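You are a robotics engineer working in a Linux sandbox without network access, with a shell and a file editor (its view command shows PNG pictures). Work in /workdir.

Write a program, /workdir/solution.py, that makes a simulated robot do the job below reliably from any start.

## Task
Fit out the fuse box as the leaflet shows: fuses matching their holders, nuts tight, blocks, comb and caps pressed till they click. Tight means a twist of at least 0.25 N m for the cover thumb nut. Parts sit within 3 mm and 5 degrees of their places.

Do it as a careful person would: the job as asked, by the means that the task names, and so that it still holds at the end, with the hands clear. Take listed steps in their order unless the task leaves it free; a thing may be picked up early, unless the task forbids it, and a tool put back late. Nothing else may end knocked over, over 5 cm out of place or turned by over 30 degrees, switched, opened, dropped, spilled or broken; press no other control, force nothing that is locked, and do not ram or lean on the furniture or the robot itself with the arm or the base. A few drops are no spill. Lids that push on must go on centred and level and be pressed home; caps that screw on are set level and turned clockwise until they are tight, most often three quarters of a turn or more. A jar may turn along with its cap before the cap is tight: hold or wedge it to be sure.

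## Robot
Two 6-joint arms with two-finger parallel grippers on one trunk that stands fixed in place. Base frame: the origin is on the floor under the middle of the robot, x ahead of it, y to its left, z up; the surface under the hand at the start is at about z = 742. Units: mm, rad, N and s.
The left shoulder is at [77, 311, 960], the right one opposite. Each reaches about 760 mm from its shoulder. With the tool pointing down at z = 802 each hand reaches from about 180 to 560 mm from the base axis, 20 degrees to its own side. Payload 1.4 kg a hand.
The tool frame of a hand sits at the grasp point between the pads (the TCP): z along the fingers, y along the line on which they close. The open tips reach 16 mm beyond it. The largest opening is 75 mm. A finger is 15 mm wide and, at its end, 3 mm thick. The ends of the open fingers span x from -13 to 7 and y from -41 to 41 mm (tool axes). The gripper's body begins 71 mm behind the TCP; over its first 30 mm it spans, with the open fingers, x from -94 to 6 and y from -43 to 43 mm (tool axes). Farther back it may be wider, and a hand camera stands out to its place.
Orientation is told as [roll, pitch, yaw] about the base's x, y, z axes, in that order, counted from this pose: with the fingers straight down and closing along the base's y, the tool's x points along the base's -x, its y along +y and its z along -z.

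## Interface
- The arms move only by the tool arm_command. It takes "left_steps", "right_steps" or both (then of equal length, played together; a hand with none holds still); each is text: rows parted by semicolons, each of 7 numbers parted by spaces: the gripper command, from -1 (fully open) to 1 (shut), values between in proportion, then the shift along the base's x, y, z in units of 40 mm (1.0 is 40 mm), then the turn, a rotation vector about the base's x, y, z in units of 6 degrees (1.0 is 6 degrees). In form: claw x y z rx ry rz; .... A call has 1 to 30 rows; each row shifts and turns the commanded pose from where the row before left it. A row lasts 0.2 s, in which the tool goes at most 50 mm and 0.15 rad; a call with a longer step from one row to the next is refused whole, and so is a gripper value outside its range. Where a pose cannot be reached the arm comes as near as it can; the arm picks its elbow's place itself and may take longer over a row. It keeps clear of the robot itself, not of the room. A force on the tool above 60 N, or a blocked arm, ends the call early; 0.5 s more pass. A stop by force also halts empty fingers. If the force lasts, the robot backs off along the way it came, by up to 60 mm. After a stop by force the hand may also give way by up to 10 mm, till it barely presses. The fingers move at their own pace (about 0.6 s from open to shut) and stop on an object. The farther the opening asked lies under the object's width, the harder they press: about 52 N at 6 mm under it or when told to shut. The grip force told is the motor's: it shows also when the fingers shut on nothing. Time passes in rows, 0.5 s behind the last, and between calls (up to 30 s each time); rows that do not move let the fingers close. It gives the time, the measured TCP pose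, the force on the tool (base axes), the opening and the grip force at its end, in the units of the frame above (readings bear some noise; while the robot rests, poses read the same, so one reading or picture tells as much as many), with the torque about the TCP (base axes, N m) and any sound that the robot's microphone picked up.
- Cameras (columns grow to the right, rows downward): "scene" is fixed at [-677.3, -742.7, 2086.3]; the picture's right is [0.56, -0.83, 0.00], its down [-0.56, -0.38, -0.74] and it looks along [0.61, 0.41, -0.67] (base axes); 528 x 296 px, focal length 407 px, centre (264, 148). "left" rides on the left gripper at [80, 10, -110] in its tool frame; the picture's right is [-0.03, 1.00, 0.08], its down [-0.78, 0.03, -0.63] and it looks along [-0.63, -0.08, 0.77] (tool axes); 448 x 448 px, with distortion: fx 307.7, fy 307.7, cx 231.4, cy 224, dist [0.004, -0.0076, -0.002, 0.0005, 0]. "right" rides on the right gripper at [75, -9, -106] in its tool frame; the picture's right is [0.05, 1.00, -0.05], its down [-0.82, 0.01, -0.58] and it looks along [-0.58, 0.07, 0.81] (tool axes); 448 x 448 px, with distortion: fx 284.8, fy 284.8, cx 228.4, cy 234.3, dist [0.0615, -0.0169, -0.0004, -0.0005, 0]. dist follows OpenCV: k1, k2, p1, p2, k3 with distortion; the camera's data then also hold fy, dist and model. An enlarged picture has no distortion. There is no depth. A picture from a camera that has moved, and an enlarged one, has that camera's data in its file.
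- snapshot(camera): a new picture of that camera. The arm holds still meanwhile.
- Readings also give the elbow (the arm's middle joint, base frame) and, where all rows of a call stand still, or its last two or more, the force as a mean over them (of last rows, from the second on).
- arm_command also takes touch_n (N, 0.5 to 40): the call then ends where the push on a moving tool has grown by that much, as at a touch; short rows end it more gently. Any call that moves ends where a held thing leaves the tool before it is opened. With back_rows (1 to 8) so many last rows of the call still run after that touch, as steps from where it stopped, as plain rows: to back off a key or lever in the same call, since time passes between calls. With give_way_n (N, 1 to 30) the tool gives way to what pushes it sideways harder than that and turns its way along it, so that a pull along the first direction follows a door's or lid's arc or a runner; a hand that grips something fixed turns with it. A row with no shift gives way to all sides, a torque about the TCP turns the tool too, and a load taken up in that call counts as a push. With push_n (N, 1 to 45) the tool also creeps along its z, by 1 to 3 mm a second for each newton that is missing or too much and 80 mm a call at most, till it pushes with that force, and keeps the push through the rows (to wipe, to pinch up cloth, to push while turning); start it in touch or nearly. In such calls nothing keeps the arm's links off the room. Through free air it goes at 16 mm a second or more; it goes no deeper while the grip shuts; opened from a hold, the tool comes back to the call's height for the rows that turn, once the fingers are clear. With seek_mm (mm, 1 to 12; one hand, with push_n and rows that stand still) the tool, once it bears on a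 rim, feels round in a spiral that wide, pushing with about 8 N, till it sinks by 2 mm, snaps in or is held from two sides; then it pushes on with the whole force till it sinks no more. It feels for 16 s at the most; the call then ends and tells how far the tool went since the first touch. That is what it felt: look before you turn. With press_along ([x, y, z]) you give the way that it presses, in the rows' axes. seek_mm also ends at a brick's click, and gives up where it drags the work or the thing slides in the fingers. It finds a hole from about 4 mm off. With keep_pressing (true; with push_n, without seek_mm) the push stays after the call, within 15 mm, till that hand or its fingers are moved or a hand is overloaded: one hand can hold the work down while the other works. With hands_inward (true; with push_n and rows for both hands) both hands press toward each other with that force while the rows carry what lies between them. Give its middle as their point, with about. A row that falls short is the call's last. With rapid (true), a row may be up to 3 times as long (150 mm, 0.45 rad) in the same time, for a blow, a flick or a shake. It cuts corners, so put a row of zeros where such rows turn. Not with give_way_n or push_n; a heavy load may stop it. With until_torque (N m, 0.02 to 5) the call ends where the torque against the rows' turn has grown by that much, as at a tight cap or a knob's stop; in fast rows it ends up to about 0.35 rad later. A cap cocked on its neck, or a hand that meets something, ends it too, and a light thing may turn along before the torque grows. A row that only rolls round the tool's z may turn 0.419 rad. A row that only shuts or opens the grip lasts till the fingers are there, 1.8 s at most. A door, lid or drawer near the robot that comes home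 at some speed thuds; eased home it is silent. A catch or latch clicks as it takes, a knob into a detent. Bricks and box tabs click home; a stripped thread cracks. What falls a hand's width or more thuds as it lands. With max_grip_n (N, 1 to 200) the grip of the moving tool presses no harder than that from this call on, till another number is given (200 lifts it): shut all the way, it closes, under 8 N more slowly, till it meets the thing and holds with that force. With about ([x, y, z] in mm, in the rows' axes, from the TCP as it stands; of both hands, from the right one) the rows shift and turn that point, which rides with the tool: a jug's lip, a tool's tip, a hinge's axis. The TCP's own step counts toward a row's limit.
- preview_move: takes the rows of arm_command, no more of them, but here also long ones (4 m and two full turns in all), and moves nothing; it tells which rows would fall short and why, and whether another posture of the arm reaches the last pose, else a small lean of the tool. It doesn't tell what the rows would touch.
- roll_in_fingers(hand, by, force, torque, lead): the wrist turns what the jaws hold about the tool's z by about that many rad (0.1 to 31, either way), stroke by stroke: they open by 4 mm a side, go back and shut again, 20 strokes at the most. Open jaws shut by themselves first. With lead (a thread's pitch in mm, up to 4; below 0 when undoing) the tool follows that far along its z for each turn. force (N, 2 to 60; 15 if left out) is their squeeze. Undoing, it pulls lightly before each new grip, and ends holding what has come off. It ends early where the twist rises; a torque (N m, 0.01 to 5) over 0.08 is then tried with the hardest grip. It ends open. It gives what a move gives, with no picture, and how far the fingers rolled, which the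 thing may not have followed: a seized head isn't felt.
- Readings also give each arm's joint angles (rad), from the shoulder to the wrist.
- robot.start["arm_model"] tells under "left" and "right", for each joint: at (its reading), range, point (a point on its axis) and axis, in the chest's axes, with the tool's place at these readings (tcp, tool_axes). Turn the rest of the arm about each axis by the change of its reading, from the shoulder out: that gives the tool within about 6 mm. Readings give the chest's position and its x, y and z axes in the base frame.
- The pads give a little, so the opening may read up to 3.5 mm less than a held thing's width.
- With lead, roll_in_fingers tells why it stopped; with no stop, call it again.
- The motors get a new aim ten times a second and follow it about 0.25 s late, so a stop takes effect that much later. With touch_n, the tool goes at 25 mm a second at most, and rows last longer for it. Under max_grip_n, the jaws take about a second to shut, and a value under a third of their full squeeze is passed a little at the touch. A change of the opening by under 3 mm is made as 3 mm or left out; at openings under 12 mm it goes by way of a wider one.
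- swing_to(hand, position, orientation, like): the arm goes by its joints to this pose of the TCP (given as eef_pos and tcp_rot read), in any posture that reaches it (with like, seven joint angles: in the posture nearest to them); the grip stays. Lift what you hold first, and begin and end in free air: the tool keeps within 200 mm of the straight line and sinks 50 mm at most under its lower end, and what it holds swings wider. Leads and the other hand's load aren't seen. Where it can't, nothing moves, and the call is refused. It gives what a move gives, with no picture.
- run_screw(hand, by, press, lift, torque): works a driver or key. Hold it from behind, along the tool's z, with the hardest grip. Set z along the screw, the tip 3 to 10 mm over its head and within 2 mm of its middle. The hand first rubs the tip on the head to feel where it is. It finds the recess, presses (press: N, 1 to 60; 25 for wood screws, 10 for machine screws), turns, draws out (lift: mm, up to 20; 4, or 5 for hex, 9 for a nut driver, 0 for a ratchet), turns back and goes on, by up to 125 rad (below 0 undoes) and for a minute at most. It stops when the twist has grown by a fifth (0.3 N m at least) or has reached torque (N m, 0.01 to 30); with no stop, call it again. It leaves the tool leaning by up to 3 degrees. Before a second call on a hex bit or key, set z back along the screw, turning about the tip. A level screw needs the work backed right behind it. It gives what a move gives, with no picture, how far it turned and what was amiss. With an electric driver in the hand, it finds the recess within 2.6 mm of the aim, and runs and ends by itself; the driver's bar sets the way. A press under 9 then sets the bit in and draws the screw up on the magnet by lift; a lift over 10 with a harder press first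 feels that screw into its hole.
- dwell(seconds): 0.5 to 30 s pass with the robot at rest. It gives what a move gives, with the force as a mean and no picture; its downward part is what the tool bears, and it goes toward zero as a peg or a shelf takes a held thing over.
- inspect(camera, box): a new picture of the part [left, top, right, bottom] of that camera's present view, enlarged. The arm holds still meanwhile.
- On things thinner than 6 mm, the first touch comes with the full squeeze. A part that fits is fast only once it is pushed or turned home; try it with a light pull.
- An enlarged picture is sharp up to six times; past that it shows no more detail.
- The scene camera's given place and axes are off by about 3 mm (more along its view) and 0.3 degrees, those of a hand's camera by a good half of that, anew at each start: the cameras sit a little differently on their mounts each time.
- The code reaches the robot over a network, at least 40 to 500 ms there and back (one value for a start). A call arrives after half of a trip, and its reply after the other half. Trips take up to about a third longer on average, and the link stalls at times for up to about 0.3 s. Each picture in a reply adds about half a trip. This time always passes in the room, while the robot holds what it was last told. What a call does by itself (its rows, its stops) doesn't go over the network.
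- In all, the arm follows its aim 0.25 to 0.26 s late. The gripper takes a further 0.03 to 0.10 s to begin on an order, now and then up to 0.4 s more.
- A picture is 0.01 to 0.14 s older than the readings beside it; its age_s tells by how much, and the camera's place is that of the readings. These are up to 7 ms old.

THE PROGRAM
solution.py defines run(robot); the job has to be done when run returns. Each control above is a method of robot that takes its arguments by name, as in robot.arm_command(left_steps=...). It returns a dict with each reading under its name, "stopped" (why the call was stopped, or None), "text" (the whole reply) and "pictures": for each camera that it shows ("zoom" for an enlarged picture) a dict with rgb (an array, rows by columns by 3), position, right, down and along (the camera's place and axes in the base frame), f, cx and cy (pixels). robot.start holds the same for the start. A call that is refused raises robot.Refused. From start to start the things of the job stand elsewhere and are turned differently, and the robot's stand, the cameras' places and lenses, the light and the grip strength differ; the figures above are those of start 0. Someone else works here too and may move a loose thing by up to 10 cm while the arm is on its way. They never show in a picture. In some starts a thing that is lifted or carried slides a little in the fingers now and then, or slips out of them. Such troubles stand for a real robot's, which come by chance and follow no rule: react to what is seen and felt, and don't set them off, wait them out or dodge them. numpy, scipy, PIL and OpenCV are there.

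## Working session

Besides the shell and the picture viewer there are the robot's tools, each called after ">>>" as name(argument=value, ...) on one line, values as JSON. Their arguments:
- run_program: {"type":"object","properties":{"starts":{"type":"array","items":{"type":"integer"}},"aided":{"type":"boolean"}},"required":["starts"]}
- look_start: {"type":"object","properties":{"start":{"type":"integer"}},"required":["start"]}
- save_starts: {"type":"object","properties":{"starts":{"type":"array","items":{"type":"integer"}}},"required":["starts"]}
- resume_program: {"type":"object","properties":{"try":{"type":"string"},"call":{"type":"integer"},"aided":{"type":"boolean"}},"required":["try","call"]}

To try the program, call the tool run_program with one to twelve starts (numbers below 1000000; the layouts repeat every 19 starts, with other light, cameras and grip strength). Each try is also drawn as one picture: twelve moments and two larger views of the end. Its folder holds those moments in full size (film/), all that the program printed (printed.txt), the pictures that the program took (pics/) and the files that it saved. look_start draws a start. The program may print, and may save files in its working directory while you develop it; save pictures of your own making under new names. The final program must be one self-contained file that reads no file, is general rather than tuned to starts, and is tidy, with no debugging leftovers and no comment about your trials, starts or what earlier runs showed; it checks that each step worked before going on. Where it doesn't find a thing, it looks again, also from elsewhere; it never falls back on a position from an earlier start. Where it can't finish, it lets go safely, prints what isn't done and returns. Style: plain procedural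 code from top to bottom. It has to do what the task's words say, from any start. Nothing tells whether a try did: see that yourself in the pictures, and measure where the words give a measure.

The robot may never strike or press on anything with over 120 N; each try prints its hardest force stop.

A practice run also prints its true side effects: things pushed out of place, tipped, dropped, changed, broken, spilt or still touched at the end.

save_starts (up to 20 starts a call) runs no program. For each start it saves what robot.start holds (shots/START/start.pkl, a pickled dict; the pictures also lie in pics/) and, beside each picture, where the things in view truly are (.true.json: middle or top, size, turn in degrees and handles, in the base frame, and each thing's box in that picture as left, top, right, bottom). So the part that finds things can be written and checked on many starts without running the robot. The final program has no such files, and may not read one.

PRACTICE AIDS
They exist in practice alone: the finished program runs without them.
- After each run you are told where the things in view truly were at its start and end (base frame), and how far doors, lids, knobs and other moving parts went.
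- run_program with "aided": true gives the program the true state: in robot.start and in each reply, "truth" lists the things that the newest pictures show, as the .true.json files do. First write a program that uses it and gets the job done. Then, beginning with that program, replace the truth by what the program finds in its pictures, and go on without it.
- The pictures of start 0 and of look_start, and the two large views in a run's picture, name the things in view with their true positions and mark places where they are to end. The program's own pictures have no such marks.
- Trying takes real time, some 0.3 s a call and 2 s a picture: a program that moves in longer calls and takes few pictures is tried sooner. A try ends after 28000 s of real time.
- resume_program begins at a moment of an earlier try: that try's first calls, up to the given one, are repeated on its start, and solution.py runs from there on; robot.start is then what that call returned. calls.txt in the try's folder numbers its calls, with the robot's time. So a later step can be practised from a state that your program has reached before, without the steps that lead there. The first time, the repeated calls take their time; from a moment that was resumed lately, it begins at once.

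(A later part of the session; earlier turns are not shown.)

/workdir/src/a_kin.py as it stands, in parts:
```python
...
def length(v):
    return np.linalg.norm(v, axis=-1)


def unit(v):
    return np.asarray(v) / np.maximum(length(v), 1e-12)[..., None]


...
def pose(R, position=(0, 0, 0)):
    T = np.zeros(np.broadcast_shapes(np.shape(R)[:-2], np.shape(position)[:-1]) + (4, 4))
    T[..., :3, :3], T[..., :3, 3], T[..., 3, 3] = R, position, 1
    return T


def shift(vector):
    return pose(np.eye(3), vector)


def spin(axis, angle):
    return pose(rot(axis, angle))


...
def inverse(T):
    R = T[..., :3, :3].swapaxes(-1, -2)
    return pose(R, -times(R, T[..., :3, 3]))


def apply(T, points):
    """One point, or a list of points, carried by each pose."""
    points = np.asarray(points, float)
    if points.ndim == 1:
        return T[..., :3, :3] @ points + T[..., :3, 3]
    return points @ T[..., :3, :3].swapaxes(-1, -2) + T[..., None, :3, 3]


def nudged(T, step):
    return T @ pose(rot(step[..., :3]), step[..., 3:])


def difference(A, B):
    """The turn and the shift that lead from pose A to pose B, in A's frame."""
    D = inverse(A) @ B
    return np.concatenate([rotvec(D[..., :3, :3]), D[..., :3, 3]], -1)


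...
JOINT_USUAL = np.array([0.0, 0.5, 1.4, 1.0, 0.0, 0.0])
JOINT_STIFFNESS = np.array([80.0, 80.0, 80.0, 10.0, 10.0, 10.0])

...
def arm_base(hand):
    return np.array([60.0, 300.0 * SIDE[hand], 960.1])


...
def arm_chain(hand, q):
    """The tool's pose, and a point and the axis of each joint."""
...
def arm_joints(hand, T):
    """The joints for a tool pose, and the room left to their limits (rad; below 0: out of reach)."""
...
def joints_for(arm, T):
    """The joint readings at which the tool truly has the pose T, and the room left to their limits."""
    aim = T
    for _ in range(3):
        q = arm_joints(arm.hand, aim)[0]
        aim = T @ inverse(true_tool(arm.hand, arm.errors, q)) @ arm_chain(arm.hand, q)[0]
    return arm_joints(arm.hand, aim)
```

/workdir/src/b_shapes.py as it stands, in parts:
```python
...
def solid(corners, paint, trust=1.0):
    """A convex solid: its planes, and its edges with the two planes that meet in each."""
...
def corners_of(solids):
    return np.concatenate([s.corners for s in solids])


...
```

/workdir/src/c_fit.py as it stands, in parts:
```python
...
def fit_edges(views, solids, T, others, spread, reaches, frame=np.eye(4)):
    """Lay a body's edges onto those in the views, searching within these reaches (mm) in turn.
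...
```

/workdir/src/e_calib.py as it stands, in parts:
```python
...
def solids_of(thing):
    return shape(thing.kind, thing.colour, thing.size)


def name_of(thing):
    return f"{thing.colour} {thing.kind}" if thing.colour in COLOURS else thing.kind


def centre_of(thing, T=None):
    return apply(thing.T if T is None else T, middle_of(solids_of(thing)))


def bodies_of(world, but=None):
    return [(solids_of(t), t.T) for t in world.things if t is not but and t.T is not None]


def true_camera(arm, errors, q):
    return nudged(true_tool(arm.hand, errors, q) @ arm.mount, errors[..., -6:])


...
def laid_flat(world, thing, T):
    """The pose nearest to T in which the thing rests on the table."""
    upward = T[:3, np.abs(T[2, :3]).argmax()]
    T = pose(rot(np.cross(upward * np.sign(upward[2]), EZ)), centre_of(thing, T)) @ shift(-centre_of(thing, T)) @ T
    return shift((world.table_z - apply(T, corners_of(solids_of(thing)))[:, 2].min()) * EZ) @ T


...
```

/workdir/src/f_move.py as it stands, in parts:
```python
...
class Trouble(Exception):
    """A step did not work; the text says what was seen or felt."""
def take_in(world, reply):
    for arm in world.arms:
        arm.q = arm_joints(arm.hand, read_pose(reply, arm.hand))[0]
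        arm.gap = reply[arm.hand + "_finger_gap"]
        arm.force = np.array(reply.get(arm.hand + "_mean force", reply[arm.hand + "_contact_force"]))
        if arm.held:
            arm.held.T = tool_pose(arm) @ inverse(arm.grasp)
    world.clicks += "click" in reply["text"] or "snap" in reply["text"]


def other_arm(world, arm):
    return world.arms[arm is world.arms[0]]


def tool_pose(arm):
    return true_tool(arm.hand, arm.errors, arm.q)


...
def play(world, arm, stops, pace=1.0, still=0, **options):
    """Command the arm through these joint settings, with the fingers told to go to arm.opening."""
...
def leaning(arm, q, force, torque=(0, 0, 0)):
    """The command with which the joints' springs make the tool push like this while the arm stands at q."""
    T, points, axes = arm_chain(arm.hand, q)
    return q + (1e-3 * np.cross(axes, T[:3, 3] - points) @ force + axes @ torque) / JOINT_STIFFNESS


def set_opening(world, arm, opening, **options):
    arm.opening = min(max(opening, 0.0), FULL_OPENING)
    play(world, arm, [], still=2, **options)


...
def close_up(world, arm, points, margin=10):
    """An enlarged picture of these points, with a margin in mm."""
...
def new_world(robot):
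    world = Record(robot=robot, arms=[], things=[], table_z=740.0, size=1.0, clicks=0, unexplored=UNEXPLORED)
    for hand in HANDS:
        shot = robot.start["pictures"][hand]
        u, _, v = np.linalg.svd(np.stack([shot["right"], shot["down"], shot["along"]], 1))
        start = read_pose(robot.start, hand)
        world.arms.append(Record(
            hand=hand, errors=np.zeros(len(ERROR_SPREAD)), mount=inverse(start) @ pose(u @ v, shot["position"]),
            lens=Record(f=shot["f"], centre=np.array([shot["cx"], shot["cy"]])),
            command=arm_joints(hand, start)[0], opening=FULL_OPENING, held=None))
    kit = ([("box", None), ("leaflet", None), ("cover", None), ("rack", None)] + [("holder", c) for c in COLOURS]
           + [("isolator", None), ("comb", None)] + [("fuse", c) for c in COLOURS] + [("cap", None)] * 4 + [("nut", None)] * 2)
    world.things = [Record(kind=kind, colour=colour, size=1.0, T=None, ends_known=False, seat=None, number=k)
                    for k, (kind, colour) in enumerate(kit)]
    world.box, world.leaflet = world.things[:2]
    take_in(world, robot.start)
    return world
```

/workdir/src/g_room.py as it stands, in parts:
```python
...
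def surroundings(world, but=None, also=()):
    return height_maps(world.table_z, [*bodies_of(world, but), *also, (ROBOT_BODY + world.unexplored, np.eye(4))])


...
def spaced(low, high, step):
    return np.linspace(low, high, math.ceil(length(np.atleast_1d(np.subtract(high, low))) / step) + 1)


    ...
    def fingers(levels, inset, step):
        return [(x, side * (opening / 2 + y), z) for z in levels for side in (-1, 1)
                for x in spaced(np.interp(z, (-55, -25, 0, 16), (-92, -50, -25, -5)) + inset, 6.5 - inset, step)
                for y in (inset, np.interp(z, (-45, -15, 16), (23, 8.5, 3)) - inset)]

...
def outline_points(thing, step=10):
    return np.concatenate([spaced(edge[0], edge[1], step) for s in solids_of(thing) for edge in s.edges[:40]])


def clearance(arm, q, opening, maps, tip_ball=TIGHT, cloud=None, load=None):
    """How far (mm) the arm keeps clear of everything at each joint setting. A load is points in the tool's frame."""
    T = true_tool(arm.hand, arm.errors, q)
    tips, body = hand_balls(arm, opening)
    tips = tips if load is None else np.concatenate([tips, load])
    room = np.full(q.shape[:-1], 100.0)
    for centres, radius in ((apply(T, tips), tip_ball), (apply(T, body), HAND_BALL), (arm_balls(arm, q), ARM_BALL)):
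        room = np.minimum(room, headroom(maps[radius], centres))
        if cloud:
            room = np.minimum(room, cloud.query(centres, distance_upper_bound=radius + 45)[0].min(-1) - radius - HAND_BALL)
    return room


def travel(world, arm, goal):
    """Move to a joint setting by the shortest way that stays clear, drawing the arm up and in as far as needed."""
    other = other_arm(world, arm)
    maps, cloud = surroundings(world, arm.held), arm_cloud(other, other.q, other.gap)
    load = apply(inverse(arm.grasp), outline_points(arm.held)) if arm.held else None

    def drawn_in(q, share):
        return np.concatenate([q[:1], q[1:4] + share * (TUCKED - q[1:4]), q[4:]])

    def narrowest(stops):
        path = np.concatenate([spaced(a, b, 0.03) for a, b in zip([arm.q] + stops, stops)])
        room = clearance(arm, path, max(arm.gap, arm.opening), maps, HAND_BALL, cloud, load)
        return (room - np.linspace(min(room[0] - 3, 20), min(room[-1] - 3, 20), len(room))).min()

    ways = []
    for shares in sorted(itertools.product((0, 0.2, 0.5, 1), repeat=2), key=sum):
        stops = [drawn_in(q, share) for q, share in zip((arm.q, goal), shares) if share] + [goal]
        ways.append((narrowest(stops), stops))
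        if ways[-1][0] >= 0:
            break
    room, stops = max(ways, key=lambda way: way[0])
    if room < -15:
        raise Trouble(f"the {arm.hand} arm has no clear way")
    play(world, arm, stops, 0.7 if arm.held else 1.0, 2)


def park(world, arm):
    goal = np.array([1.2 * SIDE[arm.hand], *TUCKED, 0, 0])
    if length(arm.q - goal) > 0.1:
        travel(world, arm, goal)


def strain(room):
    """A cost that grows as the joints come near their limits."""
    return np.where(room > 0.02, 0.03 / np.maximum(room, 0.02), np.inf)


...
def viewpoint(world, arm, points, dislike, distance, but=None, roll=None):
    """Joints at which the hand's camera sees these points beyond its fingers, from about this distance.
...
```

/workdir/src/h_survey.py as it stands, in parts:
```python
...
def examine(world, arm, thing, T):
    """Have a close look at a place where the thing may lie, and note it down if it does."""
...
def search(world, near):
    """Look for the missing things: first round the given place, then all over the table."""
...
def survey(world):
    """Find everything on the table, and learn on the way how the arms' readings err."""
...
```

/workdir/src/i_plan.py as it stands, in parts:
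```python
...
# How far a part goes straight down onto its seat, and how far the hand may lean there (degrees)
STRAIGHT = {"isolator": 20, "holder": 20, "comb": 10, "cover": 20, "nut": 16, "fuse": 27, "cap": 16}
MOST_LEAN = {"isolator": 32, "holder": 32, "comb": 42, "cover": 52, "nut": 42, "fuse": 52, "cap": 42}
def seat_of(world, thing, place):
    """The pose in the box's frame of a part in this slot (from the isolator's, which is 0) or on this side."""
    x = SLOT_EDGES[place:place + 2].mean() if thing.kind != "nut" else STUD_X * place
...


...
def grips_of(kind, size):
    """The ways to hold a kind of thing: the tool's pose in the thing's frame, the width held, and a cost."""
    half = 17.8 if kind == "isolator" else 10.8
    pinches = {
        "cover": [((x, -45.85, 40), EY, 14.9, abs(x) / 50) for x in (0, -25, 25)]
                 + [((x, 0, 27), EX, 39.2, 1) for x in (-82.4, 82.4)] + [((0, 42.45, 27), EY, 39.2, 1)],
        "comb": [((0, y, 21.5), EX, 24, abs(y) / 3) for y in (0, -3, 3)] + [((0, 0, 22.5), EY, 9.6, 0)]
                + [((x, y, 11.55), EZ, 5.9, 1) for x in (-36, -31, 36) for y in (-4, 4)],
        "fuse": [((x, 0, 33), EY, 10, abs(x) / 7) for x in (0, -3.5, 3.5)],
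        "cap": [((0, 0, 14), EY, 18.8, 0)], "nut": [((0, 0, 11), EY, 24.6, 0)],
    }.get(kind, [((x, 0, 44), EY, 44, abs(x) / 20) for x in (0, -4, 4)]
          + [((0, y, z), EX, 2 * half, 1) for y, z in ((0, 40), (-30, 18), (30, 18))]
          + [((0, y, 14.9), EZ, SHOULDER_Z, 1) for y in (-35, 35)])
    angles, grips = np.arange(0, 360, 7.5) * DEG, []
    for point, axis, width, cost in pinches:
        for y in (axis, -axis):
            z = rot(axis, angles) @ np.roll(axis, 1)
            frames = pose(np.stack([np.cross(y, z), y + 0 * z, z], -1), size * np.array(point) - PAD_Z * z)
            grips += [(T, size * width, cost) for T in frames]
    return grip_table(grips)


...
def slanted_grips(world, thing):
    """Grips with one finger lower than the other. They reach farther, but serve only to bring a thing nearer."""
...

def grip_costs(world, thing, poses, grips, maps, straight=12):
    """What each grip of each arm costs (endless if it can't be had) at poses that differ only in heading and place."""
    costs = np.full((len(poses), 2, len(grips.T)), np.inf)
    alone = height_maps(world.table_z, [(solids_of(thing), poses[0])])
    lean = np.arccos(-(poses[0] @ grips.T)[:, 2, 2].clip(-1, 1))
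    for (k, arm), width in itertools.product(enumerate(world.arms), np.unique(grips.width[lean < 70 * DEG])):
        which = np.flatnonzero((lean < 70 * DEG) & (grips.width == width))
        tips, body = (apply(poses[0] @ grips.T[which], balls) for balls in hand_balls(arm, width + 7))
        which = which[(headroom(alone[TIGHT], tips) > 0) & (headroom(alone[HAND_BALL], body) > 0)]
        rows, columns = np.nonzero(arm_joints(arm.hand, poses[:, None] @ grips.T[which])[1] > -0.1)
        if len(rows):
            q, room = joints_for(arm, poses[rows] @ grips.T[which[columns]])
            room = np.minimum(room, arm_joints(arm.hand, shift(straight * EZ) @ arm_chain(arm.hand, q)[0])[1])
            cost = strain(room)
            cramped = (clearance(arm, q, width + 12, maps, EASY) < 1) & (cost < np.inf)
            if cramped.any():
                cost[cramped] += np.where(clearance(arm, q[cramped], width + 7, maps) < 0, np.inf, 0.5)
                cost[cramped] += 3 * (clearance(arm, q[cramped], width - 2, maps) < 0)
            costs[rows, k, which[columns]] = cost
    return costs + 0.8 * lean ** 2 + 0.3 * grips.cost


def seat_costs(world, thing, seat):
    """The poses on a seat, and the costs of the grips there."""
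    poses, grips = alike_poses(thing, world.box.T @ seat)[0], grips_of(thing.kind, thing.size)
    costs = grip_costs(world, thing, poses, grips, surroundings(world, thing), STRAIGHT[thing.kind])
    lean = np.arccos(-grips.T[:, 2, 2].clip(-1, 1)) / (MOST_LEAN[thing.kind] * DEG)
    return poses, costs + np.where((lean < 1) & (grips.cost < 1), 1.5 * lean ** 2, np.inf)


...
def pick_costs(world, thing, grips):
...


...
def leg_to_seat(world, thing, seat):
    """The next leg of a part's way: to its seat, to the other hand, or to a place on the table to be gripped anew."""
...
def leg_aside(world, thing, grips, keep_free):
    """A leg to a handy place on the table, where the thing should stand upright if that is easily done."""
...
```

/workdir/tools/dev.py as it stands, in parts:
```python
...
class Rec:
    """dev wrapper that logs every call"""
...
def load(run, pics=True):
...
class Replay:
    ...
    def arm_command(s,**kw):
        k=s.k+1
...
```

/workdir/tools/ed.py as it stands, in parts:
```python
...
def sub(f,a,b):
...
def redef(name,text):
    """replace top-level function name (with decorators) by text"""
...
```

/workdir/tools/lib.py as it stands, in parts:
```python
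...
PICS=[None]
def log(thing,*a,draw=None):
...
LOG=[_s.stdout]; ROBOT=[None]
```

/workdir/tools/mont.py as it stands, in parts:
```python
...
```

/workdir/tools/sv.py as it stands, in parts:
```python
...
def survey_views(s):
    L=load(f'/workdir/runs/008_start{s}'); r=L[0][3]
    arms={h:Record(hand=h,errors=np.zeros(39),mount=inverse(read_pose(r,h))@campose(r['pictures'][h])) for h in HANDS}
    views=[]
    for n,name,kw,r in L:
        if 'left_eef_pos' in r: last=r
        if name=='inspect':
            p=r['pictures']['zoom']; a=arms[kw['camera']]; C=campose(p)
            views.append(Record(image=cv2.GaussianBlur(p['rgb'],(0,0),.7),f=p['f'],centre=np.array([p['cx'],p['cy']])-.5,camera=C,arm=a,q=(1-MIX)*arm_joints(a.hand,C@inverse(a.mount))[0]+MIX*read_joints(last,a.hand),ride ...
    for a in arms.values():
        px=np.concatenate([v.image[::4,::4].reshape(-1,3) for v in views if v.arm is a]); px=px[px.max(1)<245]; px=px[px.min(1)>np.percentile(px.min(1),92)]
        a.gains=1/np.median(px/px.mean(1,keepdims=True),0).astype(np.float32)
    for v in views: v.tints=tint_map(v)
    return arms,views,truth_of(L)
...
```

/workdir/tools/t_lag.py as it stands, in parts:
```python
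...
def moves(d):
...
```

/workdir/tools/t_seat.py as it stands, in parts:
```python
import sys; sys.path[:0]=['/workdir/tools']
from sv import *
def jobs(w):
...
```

```bash
cd /workdir && cat > /tmp/e.py <<'E'
import sys; sys.path[:0]=['/workdir/tools']
from ed import *
sub('i_','np.arange(0, 360, 7.5)','np.arange(0, 360, 5)')
sub('i_','''        "cap": [((0, 0, 14), EY, 18.8, 0)], "nut": [((0, 0, 11), EY, 24.6, 0)],
''','''        "cap": [((0, 0, 14), EY, 18.8, 0)] + [((x, 0, 18), EY, 18.8, 1) for x in (-2, 2)],
        "nut": [((0, 0, 11), EY, 24.6, 0)] + [((x, 0, 13.5), EY, 24.6, 1) for x in (-2, 2)],
''')
sub('i_','maps, straight=12):','maps, straight=12, spare=7):')
sub('i_','clearance(arm, q[cramped], width + 7, maps)','clearance(arm, q[cramped], width + spare, maps)')
sub('i_','STRAIGHT[thing.kind])','STRAIGHT[thing.kind], 3)')
sub('a_','''JOINT_STIFFNESS =''','''JOINT_LAG = np.array([0.002, 0.005, 0.0045, 0.0035, 0.004, 0.004])
JOINT_STIFFNESS =''')
redef('settle','''
def steer(world, arm, poses, pace=0.3, **options):
    """Lead the tool through these poses, with the command ahead by what the joints' friction holds back."""
    q, room = joints_for(arm, np.array(poses))
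    if room.min() < 0:
        raise Trouble(f"that is out of the {arm.hand} arm's reach")
    q += arm.bias + JOINT_LAG * np.clip(np.diff([arm.q, *q], axis=0) / 0.002, -1, 1)
    play(world, arm, q.clip(JOINT_LOW + 0.002, JOINT_HIGH - 0.002), pace, 1, **options)


def settle(world, arm, T, tolerance, tries=6):
    """Bring the tool to T in free air, to within this many mm, and learn how far it tends to stay off."""
    for k in range(tries):
        off = difference(tool_pose(arm), T)
        if length(off[3:]) < tolerance and length(off[:3]) < 0.015 * tolerance:
            break
        arm.bias = arm.bias + 0.6 * (k > 0) * (joints_for(arm, T)[0] - arm.q)
        steer(world, arm, [T])
    world.settled.append((k, round(float(length(difference(tool_pose(arm), T)[3:])), 1)))  # dev
''')
sub('f_','opening=FULL_OPENING, held=None','bias=0.0, opening=FULL_OPENING, held=None')
sub('f_','''    take_in(world, robot.start)
''','''    world.settled = []  # dev
    take_in(world, robot.start)
''')
sub('f_','''    world.clicks +=''','''    log_reply(reply)
    world.clicks +=''')
sub('g_','''    play(world, arm, stops, 0.7''','''    arm.bias = 0.0
    play(world, arm, stops, 0.7''')
E
python /tmp/e.py; cat >> tools/lib.py <<'E'
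def log_reply(r):
    ex=[k for k in r['text'].split('\n') if k.strip() and not k.startswith(('left_','right_','chest','time')) and 'joints allow' not in k]
    if ex: log(None,'>>',*ex)
E
cat > src/j_hands.py <<'E'


# ---------------------------------------------------------------------------
# Picking up, putting down, handing over and dragging
# ---------------------------------------------------------------------------
IN_HAND_SPREAD = (2, 3, 2, 2, 1, 2)


def way_up(world, arm, T, straight):
    """Poses from T up till the hand is clear. Past the straight part it tips outward, which keeps it within reach."""
    heights = np.array([0, straight, *np.arange(straight + 15, 140, 15)])
    tipping = np.cross(unit((T[:3, 3] - arm_base(arm.hand)) * (1, 1, 0)), EZ)
    poses = pose(rot(tipping, np.maximum(heights - straight, 0) / 450) @ T[:3, :3], T[:3, 3] + np.outer(heights, EZ))
    q, room = joints_for(arm, poses)
    free = clearance(arm, q, max(arm.gap, arm.opening), surroundings(world, arm.held), HAND_BALL, load=load_of(arm)) > 5
    last = np.append(free & (heights > 35), True).argmax()
    return poses[(np.arange(len(poses)) <= last) & ((room > 0.01) | (heights == 0))]


def come_over(world, arm, T, straight=12):
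    """Bring the hand over the pose T. Returns the way down, which ends the straight part above it."""
    park(world, other_arm(world, arm))
    way = way_up(world, arm, T, straight)[::-1]
    if len(way) < 2:
        raise Trouble(f"that is out of the {arm.hand} arm's reach")
    travel(world, arm, joints_for(arm, way[0])[0])
    settle(world, arm, way[0], 2)
    return way[:-1]


def withdraw(world, arm, straight=12):
    steer(world, arm, way_up(world, arm, tool_pose(arm), straight), 0.35)


def close_on(world, arm, thing, grip, width):
    set_opening(world, arm, 0, max_grip_n=25 if thing.kind == "fuse" else 200)
    log(thing, 'closed', arm.gap, width, difference(thing.T @ grip, tool_pose(arm)) / (DEG, DEG, DEG, 1, 1, 1))
    if not min(width - 4.5, 0.7 * width) < arm.gap < width + 2.5:
        raise Trouble(f"the fingers closed to {arm.gap:.1f} mm, not on the {name_of(thing)}")
    return nudged(grip, difference(thing.T @ grip, tool_pose(arm)) * (0, 1, 0, 1, 0, 1))


def let_go(world, arm, spare):
    arm.held = None
    set_opening(world, arm, arm.gap + 2 + spare)


def check_grip(world, arm):
    """See how the held thing sits in the fingers."""
    thing, solids = arm.held, solids_of(arm.held)
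    look = [close_up(world, arm, apply(thing.T, corners_of(solids)))]
    fit = fit_edges(look, solids, thing.T, bodies_of(world, thing), IN_HAND_SPREAD, (6, 3, 1.5, 1), tool_pose(arm))
    log(thing, 'in hand', fit.support, difference(arm.grasp, inverse(fit.T) @ tool_pose(arm)) / (DEG, DEG, DEG, 1, 1, 1), draw=(look, solids, fit.T))
    if fit.support > 0.5:
        arm.grasp, thing.T = inverse(fit.T) @ tool_pose(arm), fit.T


def pick_up(world, thing, leg):
    """Take the thing from the table. Returns False if a last look shows that it lies otherwise than planned."""
    arm, maps = leg.arm, surroundings(world)
    arm.opening = min(leg.width + 35, FULL_OPENING)
    way = come_over(world, arm, leg.start @ leg.grip)
    examine(world, arm, thing, leg.start)
    if thing.T is None or length(difference(leg.start, thing.T) * (60, 60, 60, 1, 1, 1)) > 8:
        return False
    T = thing.T @ leg.grip
    spare = max([7] + [s for s in (12, 20) if clearance(arm, joints_for(arm, T)[0], leg.width + s, maps, EASY) > 0])
    set_opening(world, arm, leg.width + spare)
    way = thing.T @ inverse(leg.start) @ way
    steer(world, arm, way)
    settle(world, arm, way[-1], 1.2)
    settle(world, arm, T, 0.8, 4)
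    arm.grasp, arm.held = close_on(world, arm, thing, leg.grip, leg.width), thing
    withdraw(world, arm)
    check_grip(world, arm)
    return True


def put_down(world, arm, place):
    thing = arm.held
    come_over(world, arm, place @ arm.grasp)
    check_grip(world, arm)
    T = place @ arm.grasp
    steer(world, arm, way_up(world, arm, T, 12)[:0:-1])
    settle(world, arm, shift(5 * EZ) @ T, 1.2)
    steer(world, arm, [shift(-2 * EZ) @ T], 0.1)
    let_go(world, arm, 10)
    thing.T = laid_flat(world, thing, thing.T)
    withdraw(world, arm)
    set_opening(world, arm, arm.gap + 25)
    examine(world, arm, thing, thing.T)


def hand_over(world, giver, leg):
    thing, taker = giver.held, other_arm(world, giver)
    travel(world, giver, joints_for(giver, leg.start @ giver.grasp)[0])
    check_grip(world, giver)
    taker.opening = leg.width + 14
    travel(world, taker, joints_for(taker, thing.T @ leg.grip @ shift(-40 * EZ))[0])
    looks = [close_up(world, arm, apply(thing.T, corners_of(solids_of(thing)))) for arm in (taker, giver)]
    fit = fit_edges(looks, solids_of(thing), thing.T, [], [3] * 6, (6, 3, 2))
    log(thing, 'offered', fit.support, difference(thing.T, fit.T) / (DEG, DEG, DEG, 1, 1, 1), draw=(looks, solids_of(thing), fit.T))
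    thing.T = fit_edges(looks[:1], solids_of(thing), fit.T, [], [0.7] * 6, (2, 1)).T
    offset = inverse(tool_pose(giver)) @ thing.T
    giver.grasp = inverse(offset)
    for back, tolerance in ((18, 1.2), (0, 0.7)):
        settle(world, taker, thing.T @ leg.grip @ shift(-back * EZ), tolerance)
    taker.grasp = close_on(world, taker, thing, leg.grip, leg.width)
    taker.held = thing
    let_go(world, giver, 8)
    steer(world, giver, tool_pose(giver) @ shift(np.outer((-15, -30, -45), EZ)))
    park(world, giver)
    check_grip(world, taker)


def drag(world, thing, move, points, opening=0):
    """Slide a thing over the table with the fingertips, set down at the first of these points that suits."""
    heading = math.atan2(move[1], move[0])
    turns = np.array(list(itertools.product(range(0, 360, 180 if opening else 15), range(0, 66, 5),
                                            range(0, 360, 180 if opening else 15)))) * DEG
    frames = spin(EZ, heading) @ pose(Rotation.from_euler("ZYZ", turns).as_matrix() @ TOOL_DOWN) @ shift(-14 * EZ)
    before, after, options = surroundings(world), surroundings(world, thing), []
    for (k, point), arm in itertools.product(enumerate(points), world.arms):
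        T = shift(point) @ frames
        T = shift(spaced(0 * move, move, 20))[:, None] @ T[arm_joints(arm.hand, T)[1] > -0.05]
        if T.size:
            q, room = joints_for(arm, T)
            free = (clearance(arm, q[0], opening, before) > 0) & (clearance(arm, q, opening, after).min(0) > 0)
            costs = np.where(free, strain(room.min(0)) + 3 * T[0, :, 2, 2] + 0.2 * k, np.inf)
            options.append((costs.min(), arm, T[:, costs.argmin()]))
    cost, arm, path = min(options, key=lambda option: option[0], default=(np.inf, None, None))
    if cost == np.inf:
        raise Trouble(f"no finger can get behind the {name_of(thing)}")
    arm.opening = opening
    steer(world, arm, come_over(world, arm, path[0]))
    settle(world, arm, path[0], 1, 4)
    steer(world, arm, path, 0.15)
    return arm
E
cat > /tmp/t.py <<'E'
import sys; sys.path[:0]=['/workdir/tools']
from t_seat import *
for s,pull in ((2,0),(0,30),(3,60)):
    w=pickle.load(open(f'v/L{s}.pkl','rb')); w.box.T=w.box.T@shift(-pull*EY); o=[]; t0=time.process_time()
    for t,pl in jobs(w):
        seat=seat_of(w,t,pl); x=t.kind[:3]+' '
        for k in range(6):
            if pick_costs(w,t,grips_of(t.kind,t.size))[1].min()>4: leg=leg_aside(w,t,slanted_grips(w,t),[]); x+='s'
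            else: leg=leg_to_seat(w,t,seat)
            ln=lambda T:f'{np.arccos(min(1,-T[2,2]))/DEG:.0f}'
            x+=f'{leg.arm.hand[0]}{ln(leg.start@leg.grip)}>'
            if leg.cost==np.inf: x+='INF'; break
            if leg.end is None: x+=('H' if leg.taken else '')+ln(leg.seat@(leg.taken or leg).grip); break
            x+=ln(leg.end@leg.grip)+','; t.T=leg.end
        t.T=w.box.T@seat; o.append(x)
    print(s,round(time.process_time()-t0),'; '.join(o))
E
python /tmp/t.py
```

```text
2 12 iso l30>60,l0>0; hol l0>0; hol l5>5; hol l35>35,l45>45,l5>5; hol l35>55,l10>10; com sl33>33,l0>0,r15>H5; cov r0>0,l0>0; nut l0>0; nut r35>35; fus l0>0; fus l0>0; fus l5>5; fus l0>0; cap l20>20; cap r40>40; cap r35>35; cap l15>15
0 14 iso l5>5; hol l0>0,r50>40,r15>15; hol l0>0,r45>45,r10>10; hol l25>25,r45>45,r10>10; hol l5>5,l45>45,r5>5; com sl42>42,l0>0,l25>H10; cov r5>5; nut r25>25; nut r0>0; fus r10>10; fus l0>0,r5>5; fus r5>5; fus l0>0,r0>0; cap r25>25; cap r5>5; cap r0>0; cap r0>0
3 13 iso l5>5; hol l45>45,l0>0; hol l40>50,l5>5; hol l0>0,l45>45,l5>5; hol sl40>40,l40>50,l10>10; com l5>5,r15>H5; cov r5>5,l5>5; nut l15>15; nut r30>30; fus l0>0; fus l60>60,l5>5; fus l10>10; fus l10>10; cap l45>45,l0>0; cap r50>50,l5>5; cap r0>0,l10>10; cap sr52>52,r0>0,l20>20
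```

```bash
cd /workdir && cat > /tmp/e.py <<'E'
import sys; sys.path[:0]=['/workdir/tools']
from ed import *
sub('i_','''{"isolator": 20, "holder": 20, "comb": 10, "cover": 20, "nut": 16, "fuse": 27, "cap": 16}''','''{"isolator": 21, "holder": 21, "comb": 12, "cover": 21, "nut": 18, "fuse": 28, "cap": 18}''')
sub('i_','STRAIGHT[thing.kind], 3)','STRAIGHT[thing.kind] + 5, 3)')
sub('g_','''    load = apply(inverse(arm.grasp), outline_points(arm.held)) if arm.held else None
''','''    load = load_of(arm)
''')
sub('g_','''def clearance(''','''def load_of(arm):
    return apply(inverse(arm.grasp), outline_points(arm.held)) if arm.held else None


def clearance(''')
E
python /tmp/e.py; cat > src/k_mount.py <<'E'


# ---------------------------------------------------------------------------
# Seating a part, with the other hand's camera watching from the side
# ---------------------------------------------------------------------------
CLICKING = ("isolator", "holder", "comb", "cap")
# A part that sinks to within this height of its seat under a light push has found its way in
ENTERED = {"isolator": 11, "holder": 11, "comb": 7, "cover": 3, "nut": 16, "fuse": 12, "cap": 10}


def assembly(world):
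    """The box and all that is seated in it, as the solids of one body."""
    return solids_of(world.box) + [solid(apply(t.seat, s.corners), s.paint, s.trust)
                                   for t in world.things if t.seat is not None for s in solids_of(t)]


def note_box(world, T):
    world.box.T = laid_flat(world, world.box, T)
    for thing in world.things:
        if thing.seat is not None:
            thing.T = world.box.T @ thing.seat


def watch(world, arm, thing, seat):
    """Bring the other hand's camera to where it sees the part and its seat from another side than this hand's does."""
    observer = other_arm(world, arm)
    outline = outline_points(thing)
    outline = outline[outline[:, 2] < 12]
    points = np.concatenate([apply(T, outline[::len(outline) // 12]) for T in (thing.T, world.box.T @ seat)])
    own = unit(true_camera(arm, arm.errors, arm.q)[:3, 3] - points.mean(0))

    def dislike(directions):
        return 1.5 * (unit(directions[:, :2]) @ unit(own[:2])) ** 2 + 4 * (directions[:, 2] - 0.55) ** 2

    observer.opening = FULL_OPENING
    travel(world, observer, viewpoint(world, observer, points, dislike, 300 if thing.kind == "cover" else 220, thing))


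def measure(world, arms, thing, spread):
    """The box's pose and the part's as the first arm has them. Each camera takes its bearings from the box."""
    fixed, solids = assembly(world), solids_of(thing)
    points = apply(thing.T, corners_of(solids))
    views = [close_up(world, arm, [*points, *(points - 15 * EZ)], 30 if thing.kind in ROUND else 15) for arm in arms]
    boxes = [fit_edges([view], fixed, world.box.T, [(solids, thing.T)], (0.3, 0.3, 0.8, 4, 4, 1.5), (5, 2.5, 1.2))
             for view in views]
    for view, box in zip(views, boxes):
        view.camera = boxes[0].T @ inverse(box.T) @ view.camera
        view.hiding = [(fixed, boxes[0].T)]  # dev
    part = fit_edges(views, solids, thing.T, [(fixed, boxes[0].T)], spread, (5, 2.5, 1.2, 0.8), tool_pose(arms[0]))
    log(thing, 'measure', *[b.support for b in boxes], difference(world.box.T, boxes[0].T)[2:] / (DEG, 1, 1, 1), part.support, difference(thing.T, part.T) / (DEG, DEG, DEG, 1, 1, 1), draw=(views, solids, part.T))
    if max(box.support for box in boxes) < 0.35:
        raise Trouble("the box is not where it was")
    note_box(world, max(boxes, key=lambda box: box.support * box.seen).T)
    return boxes[0].T, part


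def line_up(world, arms, seat, height, tolerance, rounds):
    """Bring the held part this high over its seat, as seen. Returns the tool's pose with the part on the seat."""
    arm, thing = arms[0], arms[0].held
    for _ in range(rounds):
        box, part = measure(world, arms, thing, IN_HAND_SPREAD)
        arm.grasp = inverse(part.T) @ tool_pose(arm)
        T = box @ seat @ arm.grasp
        off = apply(part.T, corners_of(solids_of(thing))) - apply(box @ seat, corners_of(solids_of(thing)) + height * EZ)
        log(thing, 'off', difference(box @ seat, part.T) / (DEG, DEG, DEG, 1, 1, 1), world.settled[-1])
        if length(off * (1, 1, 0.3))[corners_of(solids_of(thing))[:, 2] < 12].max() < tolerance:
            break
        settle(world, arm, shift(height * box[:3, 2]) @ T, 0.6 * tolerance)
    return T


def height_over(arm, T):
    return apply(tool_pose(arm), PAD_Z * EZ)[2] - apply(T, PAD_Z * EZ)[2]


def bear_down(world, arm, T, force):
    """Push straight down with this force from the pose T."""
    play(world, arm, [leaning(arm, joints_for(arm, T)[0], -force * EZ) + arm.bias], 0.2, 2)


def lower(world, arm, T):
    """Lower the hand towards T till it bears lightly on something. Returns the height that is left."""
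    for height in spaced(height_over(arm, T), 0, 5)[1:]:
        steer(world, arm, [shift(height * EZ) @ T], 0.06)
        if height_over(arm, T) > height + 2.5:
            bear_down(world, arm, shift(height * EZ) @ T, 3)
            if height_over(arm, T) > height + 2.5:
                break
    log(arm.held, 'lowered', (apply(tool_pose(arm), PAD_Z * EZ) - apply(T, PAD_Z * EZ)) @ world.box.T[:3, :3], arm.force)
    return height_over(arm, T)


def press(world, arm):
    """Push harder and harder till something clicks."""
    T = tool_pose(arm)
    for force in range(9, 52, 7):
        if not world.clicks:
            bear_down(world, arm, T, force)
            log(None, 'press', force, (tool_pose(arm)[:3, 3] - T[:3, 3]) @ world.box.T[:3, :3], arm.force, arm.gap)
    bear_down(world, arm, shift(-4 * bool(world.clicks) * EZ) @ T, 0)


def tighten(world, arm, thing, seat):
    raise SystemExit


def check_seated(world, arm, thing, seat):
    thing.T = world.box.T @ seat
    box, part = measure(world, [arm, other_arm(world, arm)], thing, [2] * 6)
    off = difference(box @ seat, part.T)
    log(thing, 'SEATED?', world.clicks, off / (DEG, DEG, DEG, 1, 1, 1))
    if part.support < 0.4 or length(off[3:]) > 2.2 or length(off[:2]) > 4 * DEG:
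        raise Trouble(f"the {name_of(thing)} is not on its seat")
    thing.seat = seat


def mount(world, arm, seat):
    thing, both = arm.held, [arm, other_arm(world, arm)]
    height = STRAIGHT[thing.kind] * world.size
    beside = shift({"holder": 4 * EX}.get(thing.kind, 0 * EX)) @ seat
    way = come_over(world, arm, world.box.T @ beside @ arm.grasp, height)
    box, part = measure(world, both[:1], thing, IN_HAND_SPREAD)
    arm.grasp = inverse(part.T) @ tool_pose(arm)
    steer(world, arm, way_up(world, arm, box @ beside @ arm.grasp, height + 4)[:0:-1])
    watch(world, arm, thing, seat)
    world.clicks = 0
    for _ in range(5):
        T = line_up(world, both, seat, height, 0.6, 4)
        if lower(world, arm, T) < ENTERED[thing.kind] * world.size:
            break
        line_up(world, both, seat, height, 1000, 1)  # dev
        steer(world, arm, [shift(height * EZ) @ T])
    else:
        raise Trouble(f"the {name_of(thing)} does not go in")
    line_up(world, both, seat, height, 1000, 1)  # dev
    if thing.kind in CLICKING:
        press(world, arm)
    elif thing.kind == "nut":
        checkpoint(world)  # dev
        tighten(world, arm, thing, seat)
    let_go(world, arm, 4 if thing.kind == "comb" else 7)
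    withdraw(world, arm)
    check_seated(world, arm, thing, seat)
E
cat > src/l_job.py <<'E'


# ---------------------------------------------------------------------------
# The job
# ---------------------------------------------------------------------------
def steps_of(world):
    """The parts in the leaflet's order, each with its seat."""
    def parts(kind):
        return sorted((t for t in world.things if t.kind == kind), key=lambda t: (*world.box.colour, None).index(t.colour))

    slots = (1, 2, 3, 4)
    places = {"isolator": (0,), "holder": slots, "comb": (0,), "cover": (0,), "nut": (-1, 1), "fuse": slots, "cap": slots}
    return [(thing, seat_of(world, thing, place)) for kind in places for thing, place in zip(parts(kind), places[kind])]


def next_leg(world, thing, seat, keep_free):
    grips = grips_of(thing.kind, thing.size)
    if pick_costs(world, thing, grips)[1].min() == np.inf:
        return leg_aside(world, thing, slanted_grips(world, thing), keep_free)
    return leg_aside(world, thing, grips, keep_free) if seat is None else leg_to_seat(world, thing, seat)


def deliver(world, thing, seat=None, keep_free=()):
    """Bring a part to its seat, or without one to a handy place."""
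    for _ in range(12):
        if thing.T is None:
            search(world, last_seen)
        last_seen = centre_of(thing)
        checkpoint(world)  # dev
        leg = next_leg(world, thing, seat, keep_free)
        log(thing, 'LEG', leg.arm.hand, leg.cost, 'table' if leg.end is not None else 'hand' if leg.taken else 'seat', math.acos(min(1, -(leg.start @ leg.grip)[2, 2])) / DEG)
        if leg.cost == np.inf:
            raise Trouble("no way")
        elif not pick_up(world, thing, leg):
            continue
        elif leg.end is None:
            if leg.taken:
                hand_over(world, leg.arm, leg.taken)
            return mount(world, other_arm(world, leg.arm) if leg.taken else leg.arm, leg.seat)
        else:
            put_down(world, leg.arm, leg.end)
            if seat is None:
                return


def do_job(world):
    for thing, seat in steps_of(world):
        if thing.seat is None:
            deliver(world, thing, seat)
E
cat >> tools/lib.py <<'E'
def checkpoint(w):
    import pickle
    w.n=w.robot.n; pickle.dump(Record(**{**vars(w),'robot':None}),open(f'ck{w.n}.pkl','wb'))
E
cat > solution.py <<'E'
import sys,os; sys.path[:0]=['/workdir/tools']
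from sv import *
from dev import Rec
import lib,traceback
def run(robot):
    cv2.setNumThreads(1); LOG[0]=open('log.txt','w'); PICS[0]=0; robot=ROBOT[0]=Rec(robot)
    ck=open('/workdir/ck.txt').read().split() if robot.start['time']>0 else None
    try:
        if ck: w=pickle.load(open('/workdir/runs/'+ck[0],'rb')); w.robot=robot; robot.n=w.n
        else: w=new_world(robot); survey(w); checkpoint(w)
        if ck and ck[1:]: exec(open('/workdir/tools/'+ck[1]).read(),{**vars(lib),**globals(),'w':w})
        else: do_job(w)
    except BaseException as e:
        traceback.print_exc(file=LOG[0]); LOG[0].flush(); print(robot.n,repr(e)[:80])
    print(round(time.process_time()))
E
cp solution.py tools/dev_solution.py
```

```text
(no output)
```

>>> run_program(starts=[192], aided=true)

```text
start 192: the program ran to its end; ended at 393 s after 294 calls; force stops 0; side effects: fusebox holder blue is still touched; picture: runs/021_start192/film.png
truly, at the start (base frame, mm): blue cartridge fuse middle [466.0, 400.0, 754.0], turned -46.0 degrees; red cartridge fuse middle [444.0, 588.0, 754.0], turned -2.0 degrees; yellow cartridge fuse middle [289.0, 185.0, 754.0], turned 39.0 degrees; fuse box cover middle [530.0, -152.0, 758.0], turned -79.0 degrees; blue fuse holder middle [413.0, 466.0, 762.0], turned -77.0 degrees; fuse cap middle [631.0, 232.0, 746.0], turned 128.0 degrees; red fuse holder middle [442.0, 316.0, 762.0], turned -53.0 degrees; green fuse holder middle [576.0, 547.0, 746.0], turned -81.0 degrees; fuse cap middle [366.0, -207.0, 746.0], turned -3.0 degrees; yellow fuse holder middle [308.0, 539.0, 746.0], turned -58.0 degrees; fuse cap middle [497.0, -313.0, 746.0], turned 67.0 degrees; isolator block middle [283.0, 373.0, 753.0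], turned 78.0 degrees; busbar comb middle [692.0, 450.0, 740.0], turned -3.0 degrees; cover thumb nut middle [376.0, -78.0, 742.0], turned 99.0 degrees; cover thumb nut middle [663.0, -104.0, 742.0], turned 52.0 degrees; fuse rack middle [564.0, 395.0, 745.0], turned -86.0 degrees
truly, at the end (base frame, mm): blue cartridge fuse middle [466.0, 400.0, 754.0], turned -46.0 degrees; red cartridge fuse middle [444.0, 588.0, 754.0], turned -2.0 degrees; yellow cartridge fuse middle [289.0, 185.0, 754.0], turned 39.0 degrees; fuse box cover middle [530.0, -152.0, 758.0], turned -79.0 degrees; blue fuse holder middle [510.0, 130.0, 814.0], turned -86.0 degrees; fuse cap middle [631.0, 232.0, 746.0], turned 128.0 degrees; red fuse holder middle [442.0, 316.0, 762.0], turned -53.0 degrees; fuse cap middle [644.0, 2.0, 746.0], turned -54.0 degrees; green fuse holder middle [576.0, 547.0, 746.0], turned -81.0 degrees; yellow fuse holder middle [308.0, 539.0, 746.0], turned -58.0 degrees; isolator block middle [509.0, 165.0, 792.0], turned -87.0 degrees; busbar comb middle [692.0, 450.0, 740.0], turned -3.0 degrees; cover thumb nut middle [376.0, -78.0, 742.0], turned 99.0 degrees; cover thumb nut middle [663.0, -104.0, 742.0], turned 52.0 degrees; fuse box base middle [511.0, 121.0, 780.0], turned -86.0 degrees; fuse rack middle [564.0, 395.0, 745.0], turned -86.0 degrees
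294 Trouble('the right arm has no clear way')
42
```

```bash
cd /workdir && sed -n '1,200p' runs/021_start192/log.txt | cut -c1-130 | grep -v '^  '
```

```text
122  calibrated 56 [1.3 2.1] 1007.3 736.2 
122  calibrated 54 [1.2 2.1] 1008.1 735.5 
124 cove examine .89 [530 -153 759] [0.6 0.1 -0.7] #1
124 rack .78 .87 [565 393 746] 
127 bhold examine .72 [414 464 764] [-0.2 1.1 1.8] #2
127 bhold label 99.9 3.6 1.0 
129 rhold examine .88 [442 315 764] [0.5 -0.6 1.1] #3
129 rhold label 2.4 115.4 1.0 
131 ghold examine .80 [576 544 748] [2.2 2.0 -2.8] #4
131 ghold label 2.2 105.6 1.0 
133 yhold examine .89 [309 538 745] [0.6 0.8 0.7] #5
133 yhold label 3.9 43.3 1.0 
135 isol examine .76 [284 373 754] [-0.9 0.6 -1.4] #6
135 isol label 7.9 68.8 .46 
137 comb examine .82 [691 446 740] [0.8 2.8 -0.4] #7
137 comb pins .50 .20 
139 bfuse examine .84 [466 399 755] [0.4 -0.9 0.4] #8
141 rfuse examine .95 [446 586 755] [-1.5 1.6 0.2] #9
143 gfuse examine .91 [420 644 755] [-2.0 0.8 0.3] #10
145 yfuse examine .86 [290 184 754] [0.5 -0.6 -0.1] #11
147 cap examine .91 [630 231 746] [0.8 0.1 -0.1] #12
150 cap examine .95 [367 -207 746] [-0.8 -1.8 -0.6] #13
152 cap examine .96 [644 -0.7 746] [-1.3 0.7 -0.2] #14
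154 cap examine .83 [497 -315 746] [1.1 -0.4 -0.1] #15
156 nut examine .76 [376 -79 742] [0.6 -0.1 -0.8] #16
158 nut examine .85 [663 -106 742] [1.1 -0.3 -0.4] #17
158 box ('blue', 'red', 'green', 'yellow') [110, 111, 194] 
183  calibrated 142 [1.2 2.2] 1008.2 735.3 
183  calibrated 144 [1.2 2.2] 1008.9 734.9 
183 isol LEG left 2.9 table 30.0 
186 isol examine .94 [285 373 753] [0.2 1.0 -0.3] #18
191 isol closed 44.2 44.4 [-0.1 0.2 -0.0 0.9 0.6 0.6] 
193 isol in hand .96 [-0.2 0.7 0.0 -0.4 0.2 -0.2] #19
199 isol in hand .70 [-0.1 0.1 0.0 -0.2 -0.1 0.8] #20
206 isol examine .87 [290 -1.7 767] [-0.4 -0.8 1.4] #21
206 isol LEG left .20 seat .00 
212 isol examine .89 [290 -2.5 767] [0.3 -0.1 0.1] #22
222 isol closed 44.2 44.4 [0.1 0.1 0.0 -0.4 0.1 0.5] 
224 isol in hand .82 [-0.3 0.4 0.1 -1.0 0.1 -0.0] #23
232 isol measure .82 [0.4 -1.5 1.5 1.2] .60 [-0.0 -0.2 0.2 0.0 -0.0 0.1] #24
236 isol measure .80 .85 [-0.0 0.5 -0.7 0.9] .64 [0.1 0.0 0.3 0.3 0.2 0.7] #25
236 isol off [0.4 0.1 0.4 -0.9 2.0 26.8] (5, 1.5) 
244 isol measure .83 .84 [-0.2 0.7 -0.1 1.1] .65 [-0.4 0.1 -0.0 -0.0 -0.2 -0.1] #26
244 isol off [-0.5 0.1 0.1 -1.3 -1.6 21.0] (5, 1.4) 
252 isol measure .74 .85 [0.0 1.1 -0.3 1.2] .63 [0.7 -0.1 -0.1 0.2 0.3 0.5] #27
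252 isol off [1.2 -0.2 -0.3 -0.1 2.8 21.4] (5, 1.7) 
260 isol measure .82 .85 [-0.0 0.4 -0.2 1.1] .66 [-0.7 0.0 0.1 -0.1 -0.3 -0.4] #28
260 isol off [-0.7 0.2 0.3 -0.5 -0.4 19.9] (5, 1.0) 
268 isol lowered [-0.1 0.1 2.0] [-0.1 0.2 -1.0] 
270 isol measure .76 .82 [-0.1 -0.0 0.3 0.8] .65 [0.0 0.0 0.1 -0.1 -0.1 -0.2] #29
270 isol off [0.5 0.1 0.0 -0.2 0.1 2.0] (3, 0.3) 
271  press 9 [-1.4 -0.8 -2.5] [1.8 -0.1 5.9] 44.2 
272  press 16 [-2.1 -1.7 -3.8] [1.2 -0.4 12.4] 44.2 
273  >> heard: snap 
273  press 23 [-2.2 -2.2 -6.0] [2.9 0.2 18.5] 44.2 
278 isol measure .72 .82 [0.1 -0.4 1.3 1.0] .71 [0.3 -0.0 -0.1 -0.3 1.3 0.7] #30
278 isol SEATED? 1 [0.2 -0.0 -0.2 0.0 0.1 -0.4] 
278 bhold LEG left .21 seat .00 
282 bhold examine .94 [416 464 762] [-0.5 0.0 -0.4] #31
287 bhold closed 43.8 44.4 [0.0 -0.2 -0.1 0.1 0.8 -0.3] 
289 bhold in hand .83 [0.0 0.6 -0.1 -0.4 0.2 0.6] #32
293 bhold measure .81 [0.2 -2.2 -2.8 0.6] .69 [0.1 0.0 -0.1 0.2 0.0 -0.2] #33
Traceback (most recent call last):
lib.Trouble: the right arm has no clear way
```

```bash
cd /workdir && cat > /tmp/t.py <<'E'
import sys; sys.path[:0]=['/workdir/tools']
from t_lag import *
d='runs/021_start192'; M=moves(d)['left']; L=[e for e in load(d,False) if 'left_steps' in e[2]]; N=[e[0] for e in L]
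k0=N.index(238); ref=M[k0:k0+17,1].mean(0)
for k in range(k0,k0+23): print(N[k],L[k][2]['left_steps'].count(';')+1,L[k][3]['time'],' '.join(f'{c:4.0f}/{q:<4.0f}' for c,q in zip(1e3*(M[k,0]-ref),1e3*(M[k,1]-ref))))
E
python /tmp/t.py; python tools/mont.py v/m.png 2 0.8 runs/021_start192/f0{28,30}.jpg
```

```text
238 2 321.0   -1/3      -8/5     -11/-8      5/7      -6/-2      5/-4  
239 2 322.1   -2/2     -21/5       2/-8     -6/6      -8/-1      8/4   
240 2 323.1   -1/2     -24/3       7/-3     -9/2      -8/-2     -3/-2  
241 2 324.1   -0/1     -26/-4      8/9      -9/-6     -5/3       5/5   
242 2 325.1    1/2     -14/-3     -6/5       2/2     -14/-0     -5/-2  
245 2 326.6   -4/-1    -30/-5     14/10    -16/-9     -5/1       0/2   
246 2 327.6   -1/1     -30/-11    10/19    -15/-17    -7/-0     -8/-7  
247 2 328.6   -5/-1    -19/-9     -1/10     -5/-5     -5/-1      4/0   
248 2 329.6   -2/-0    -18/-8      5/9     -15/-10    -3/5      -5/-5  
249 2 330.6   -3/-0    -18/-8      9/17    -11/-8    -13/0       5/2   
250 2 331.6   -3/-0    -19/-8     -3/14    -16/-21    -6/-0     -5/-5  
253 2 333.1   -5/-1     -3/3     -26/-8     12/2     -14/-4      6/1   
254 2 334.1   -4/-3     -0/10    -29/-20    18/18     -5/5       3/3   
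255 2 335.1   -2/-1    -12/8     -15/-16     7/14    -17/-0     -1/3   
256 2 336.1   -3/-2    -12/9     -13/-11     6/10    -17/-1     -3/2   
257 2 337.2   -2/2     -15/7     -21/-11    13/7     -16/-5     -3/-4  
258 2 338.2   -7/-4     -9/6     -23/-7     17/8      -8/3       7/7   
261 2 339.6   -9/-3    -30/-5     12/10    -14/-5     -8/3      -0/2   
262 2 340.6  -10/-6    -33/-7     14/11    -18/-8     -8/2       6/4   
263 2 341.7   -7/-3    -34/-9     16/15    -21/-14    -5/1      -1/-2  
264 5 343.3   -9/-5    -19/-9     24/29    -34/-35    -4/2       7/0   
265 3 344.5   -7/-5    -14/-6     31/34    -48/-44    -6/2       7/7   
266 3 345.7   -8/-5     -8/-1     40/47    -61/-61    -6/3      -1/2   
```

View /workdir/v/m.png

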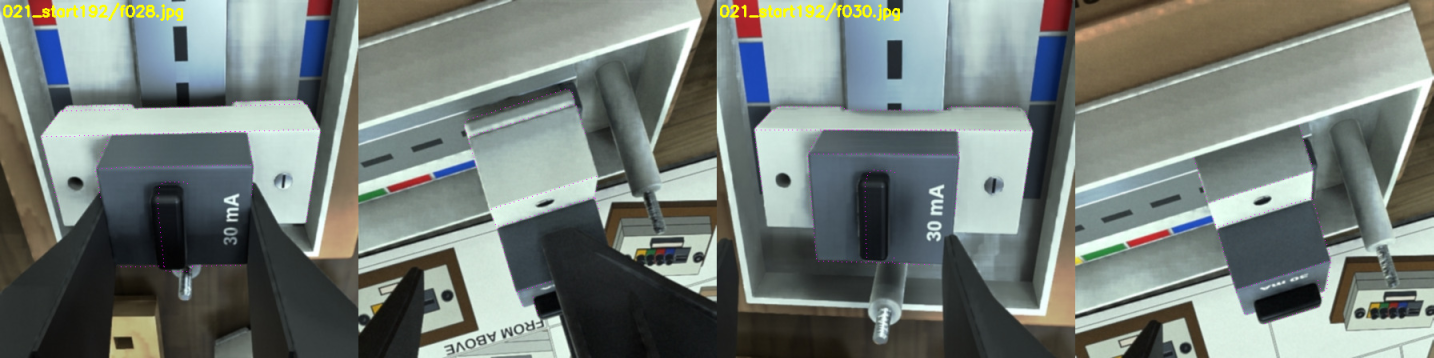

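```bash
cd /workdir && cat > tools/x1.py <<'E'
a=w.arms[0]; park(w,w.arms[1]); T=shift((-20,0,30))@tool_pose(a); q0=joints_for(a,T)[0]; play(w,a,[q0],.3,2)
def stat(tag,f,n=8):
    D=[]
    for k in range(n): f(k); D.append(np.concatenate([(tool_pose(a)[:3,3]-T[:3,3]),1e3*(a.q-q0)]))
    D=np.array(D); log(None,tag,'mean',D.mean(0),'sd',D.std(0))
def raw(t,**kw): take_in(w,w.robot.arm_command(left_steps=t,**kw))
g=1-2*a.opening/75
stat('still',lambda k:play(w,a,[],.3,2),5)
stat('tiny',lambda k:raw(f'{g} 0 0 {(-1)**k*.001} 0 0 0'))
stat('tiny+4 still',lambda k:raw(f'{g} 0 0 {(-1)**k*.001} 0 0 0'+f';{g} 0 0 0 0 0 0'*4))
up=joints_for(a,shift(5*EZ)@T)[0]; dn=joints_for(a,shift(-5*EZ)@T)[0]
stat('from above',lambda k:play(w,a,[up,q0],.06,1))
stat('from below',lambda k:play(w,a,[dn,q0],.06,1))
stat('from +q',lambda k:play(w,a,[q0+.015,q0],.1,1))
stat('from -q',lambda k:play(w,a,[q0-.015,q0],.1,1))
P=arm_chain('left',q0)[0]
stat('swing',lambda k:take_in(w,w.robot.swing_to(hand='left',position=P[:3,3].tolist(),orientation=Rotation.from_matrix(P[:3,:3]@TOOL_DOWN).as_euler('xyz').tolist())),3)
stat('tiny',lambda k:raw(f'{g} 0 0 {(-1)**k*.001} 0 0 0'))
E
echo "021_start192/ck278.pkl x1.py" > ck.txt
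```

```text
(no output)
```

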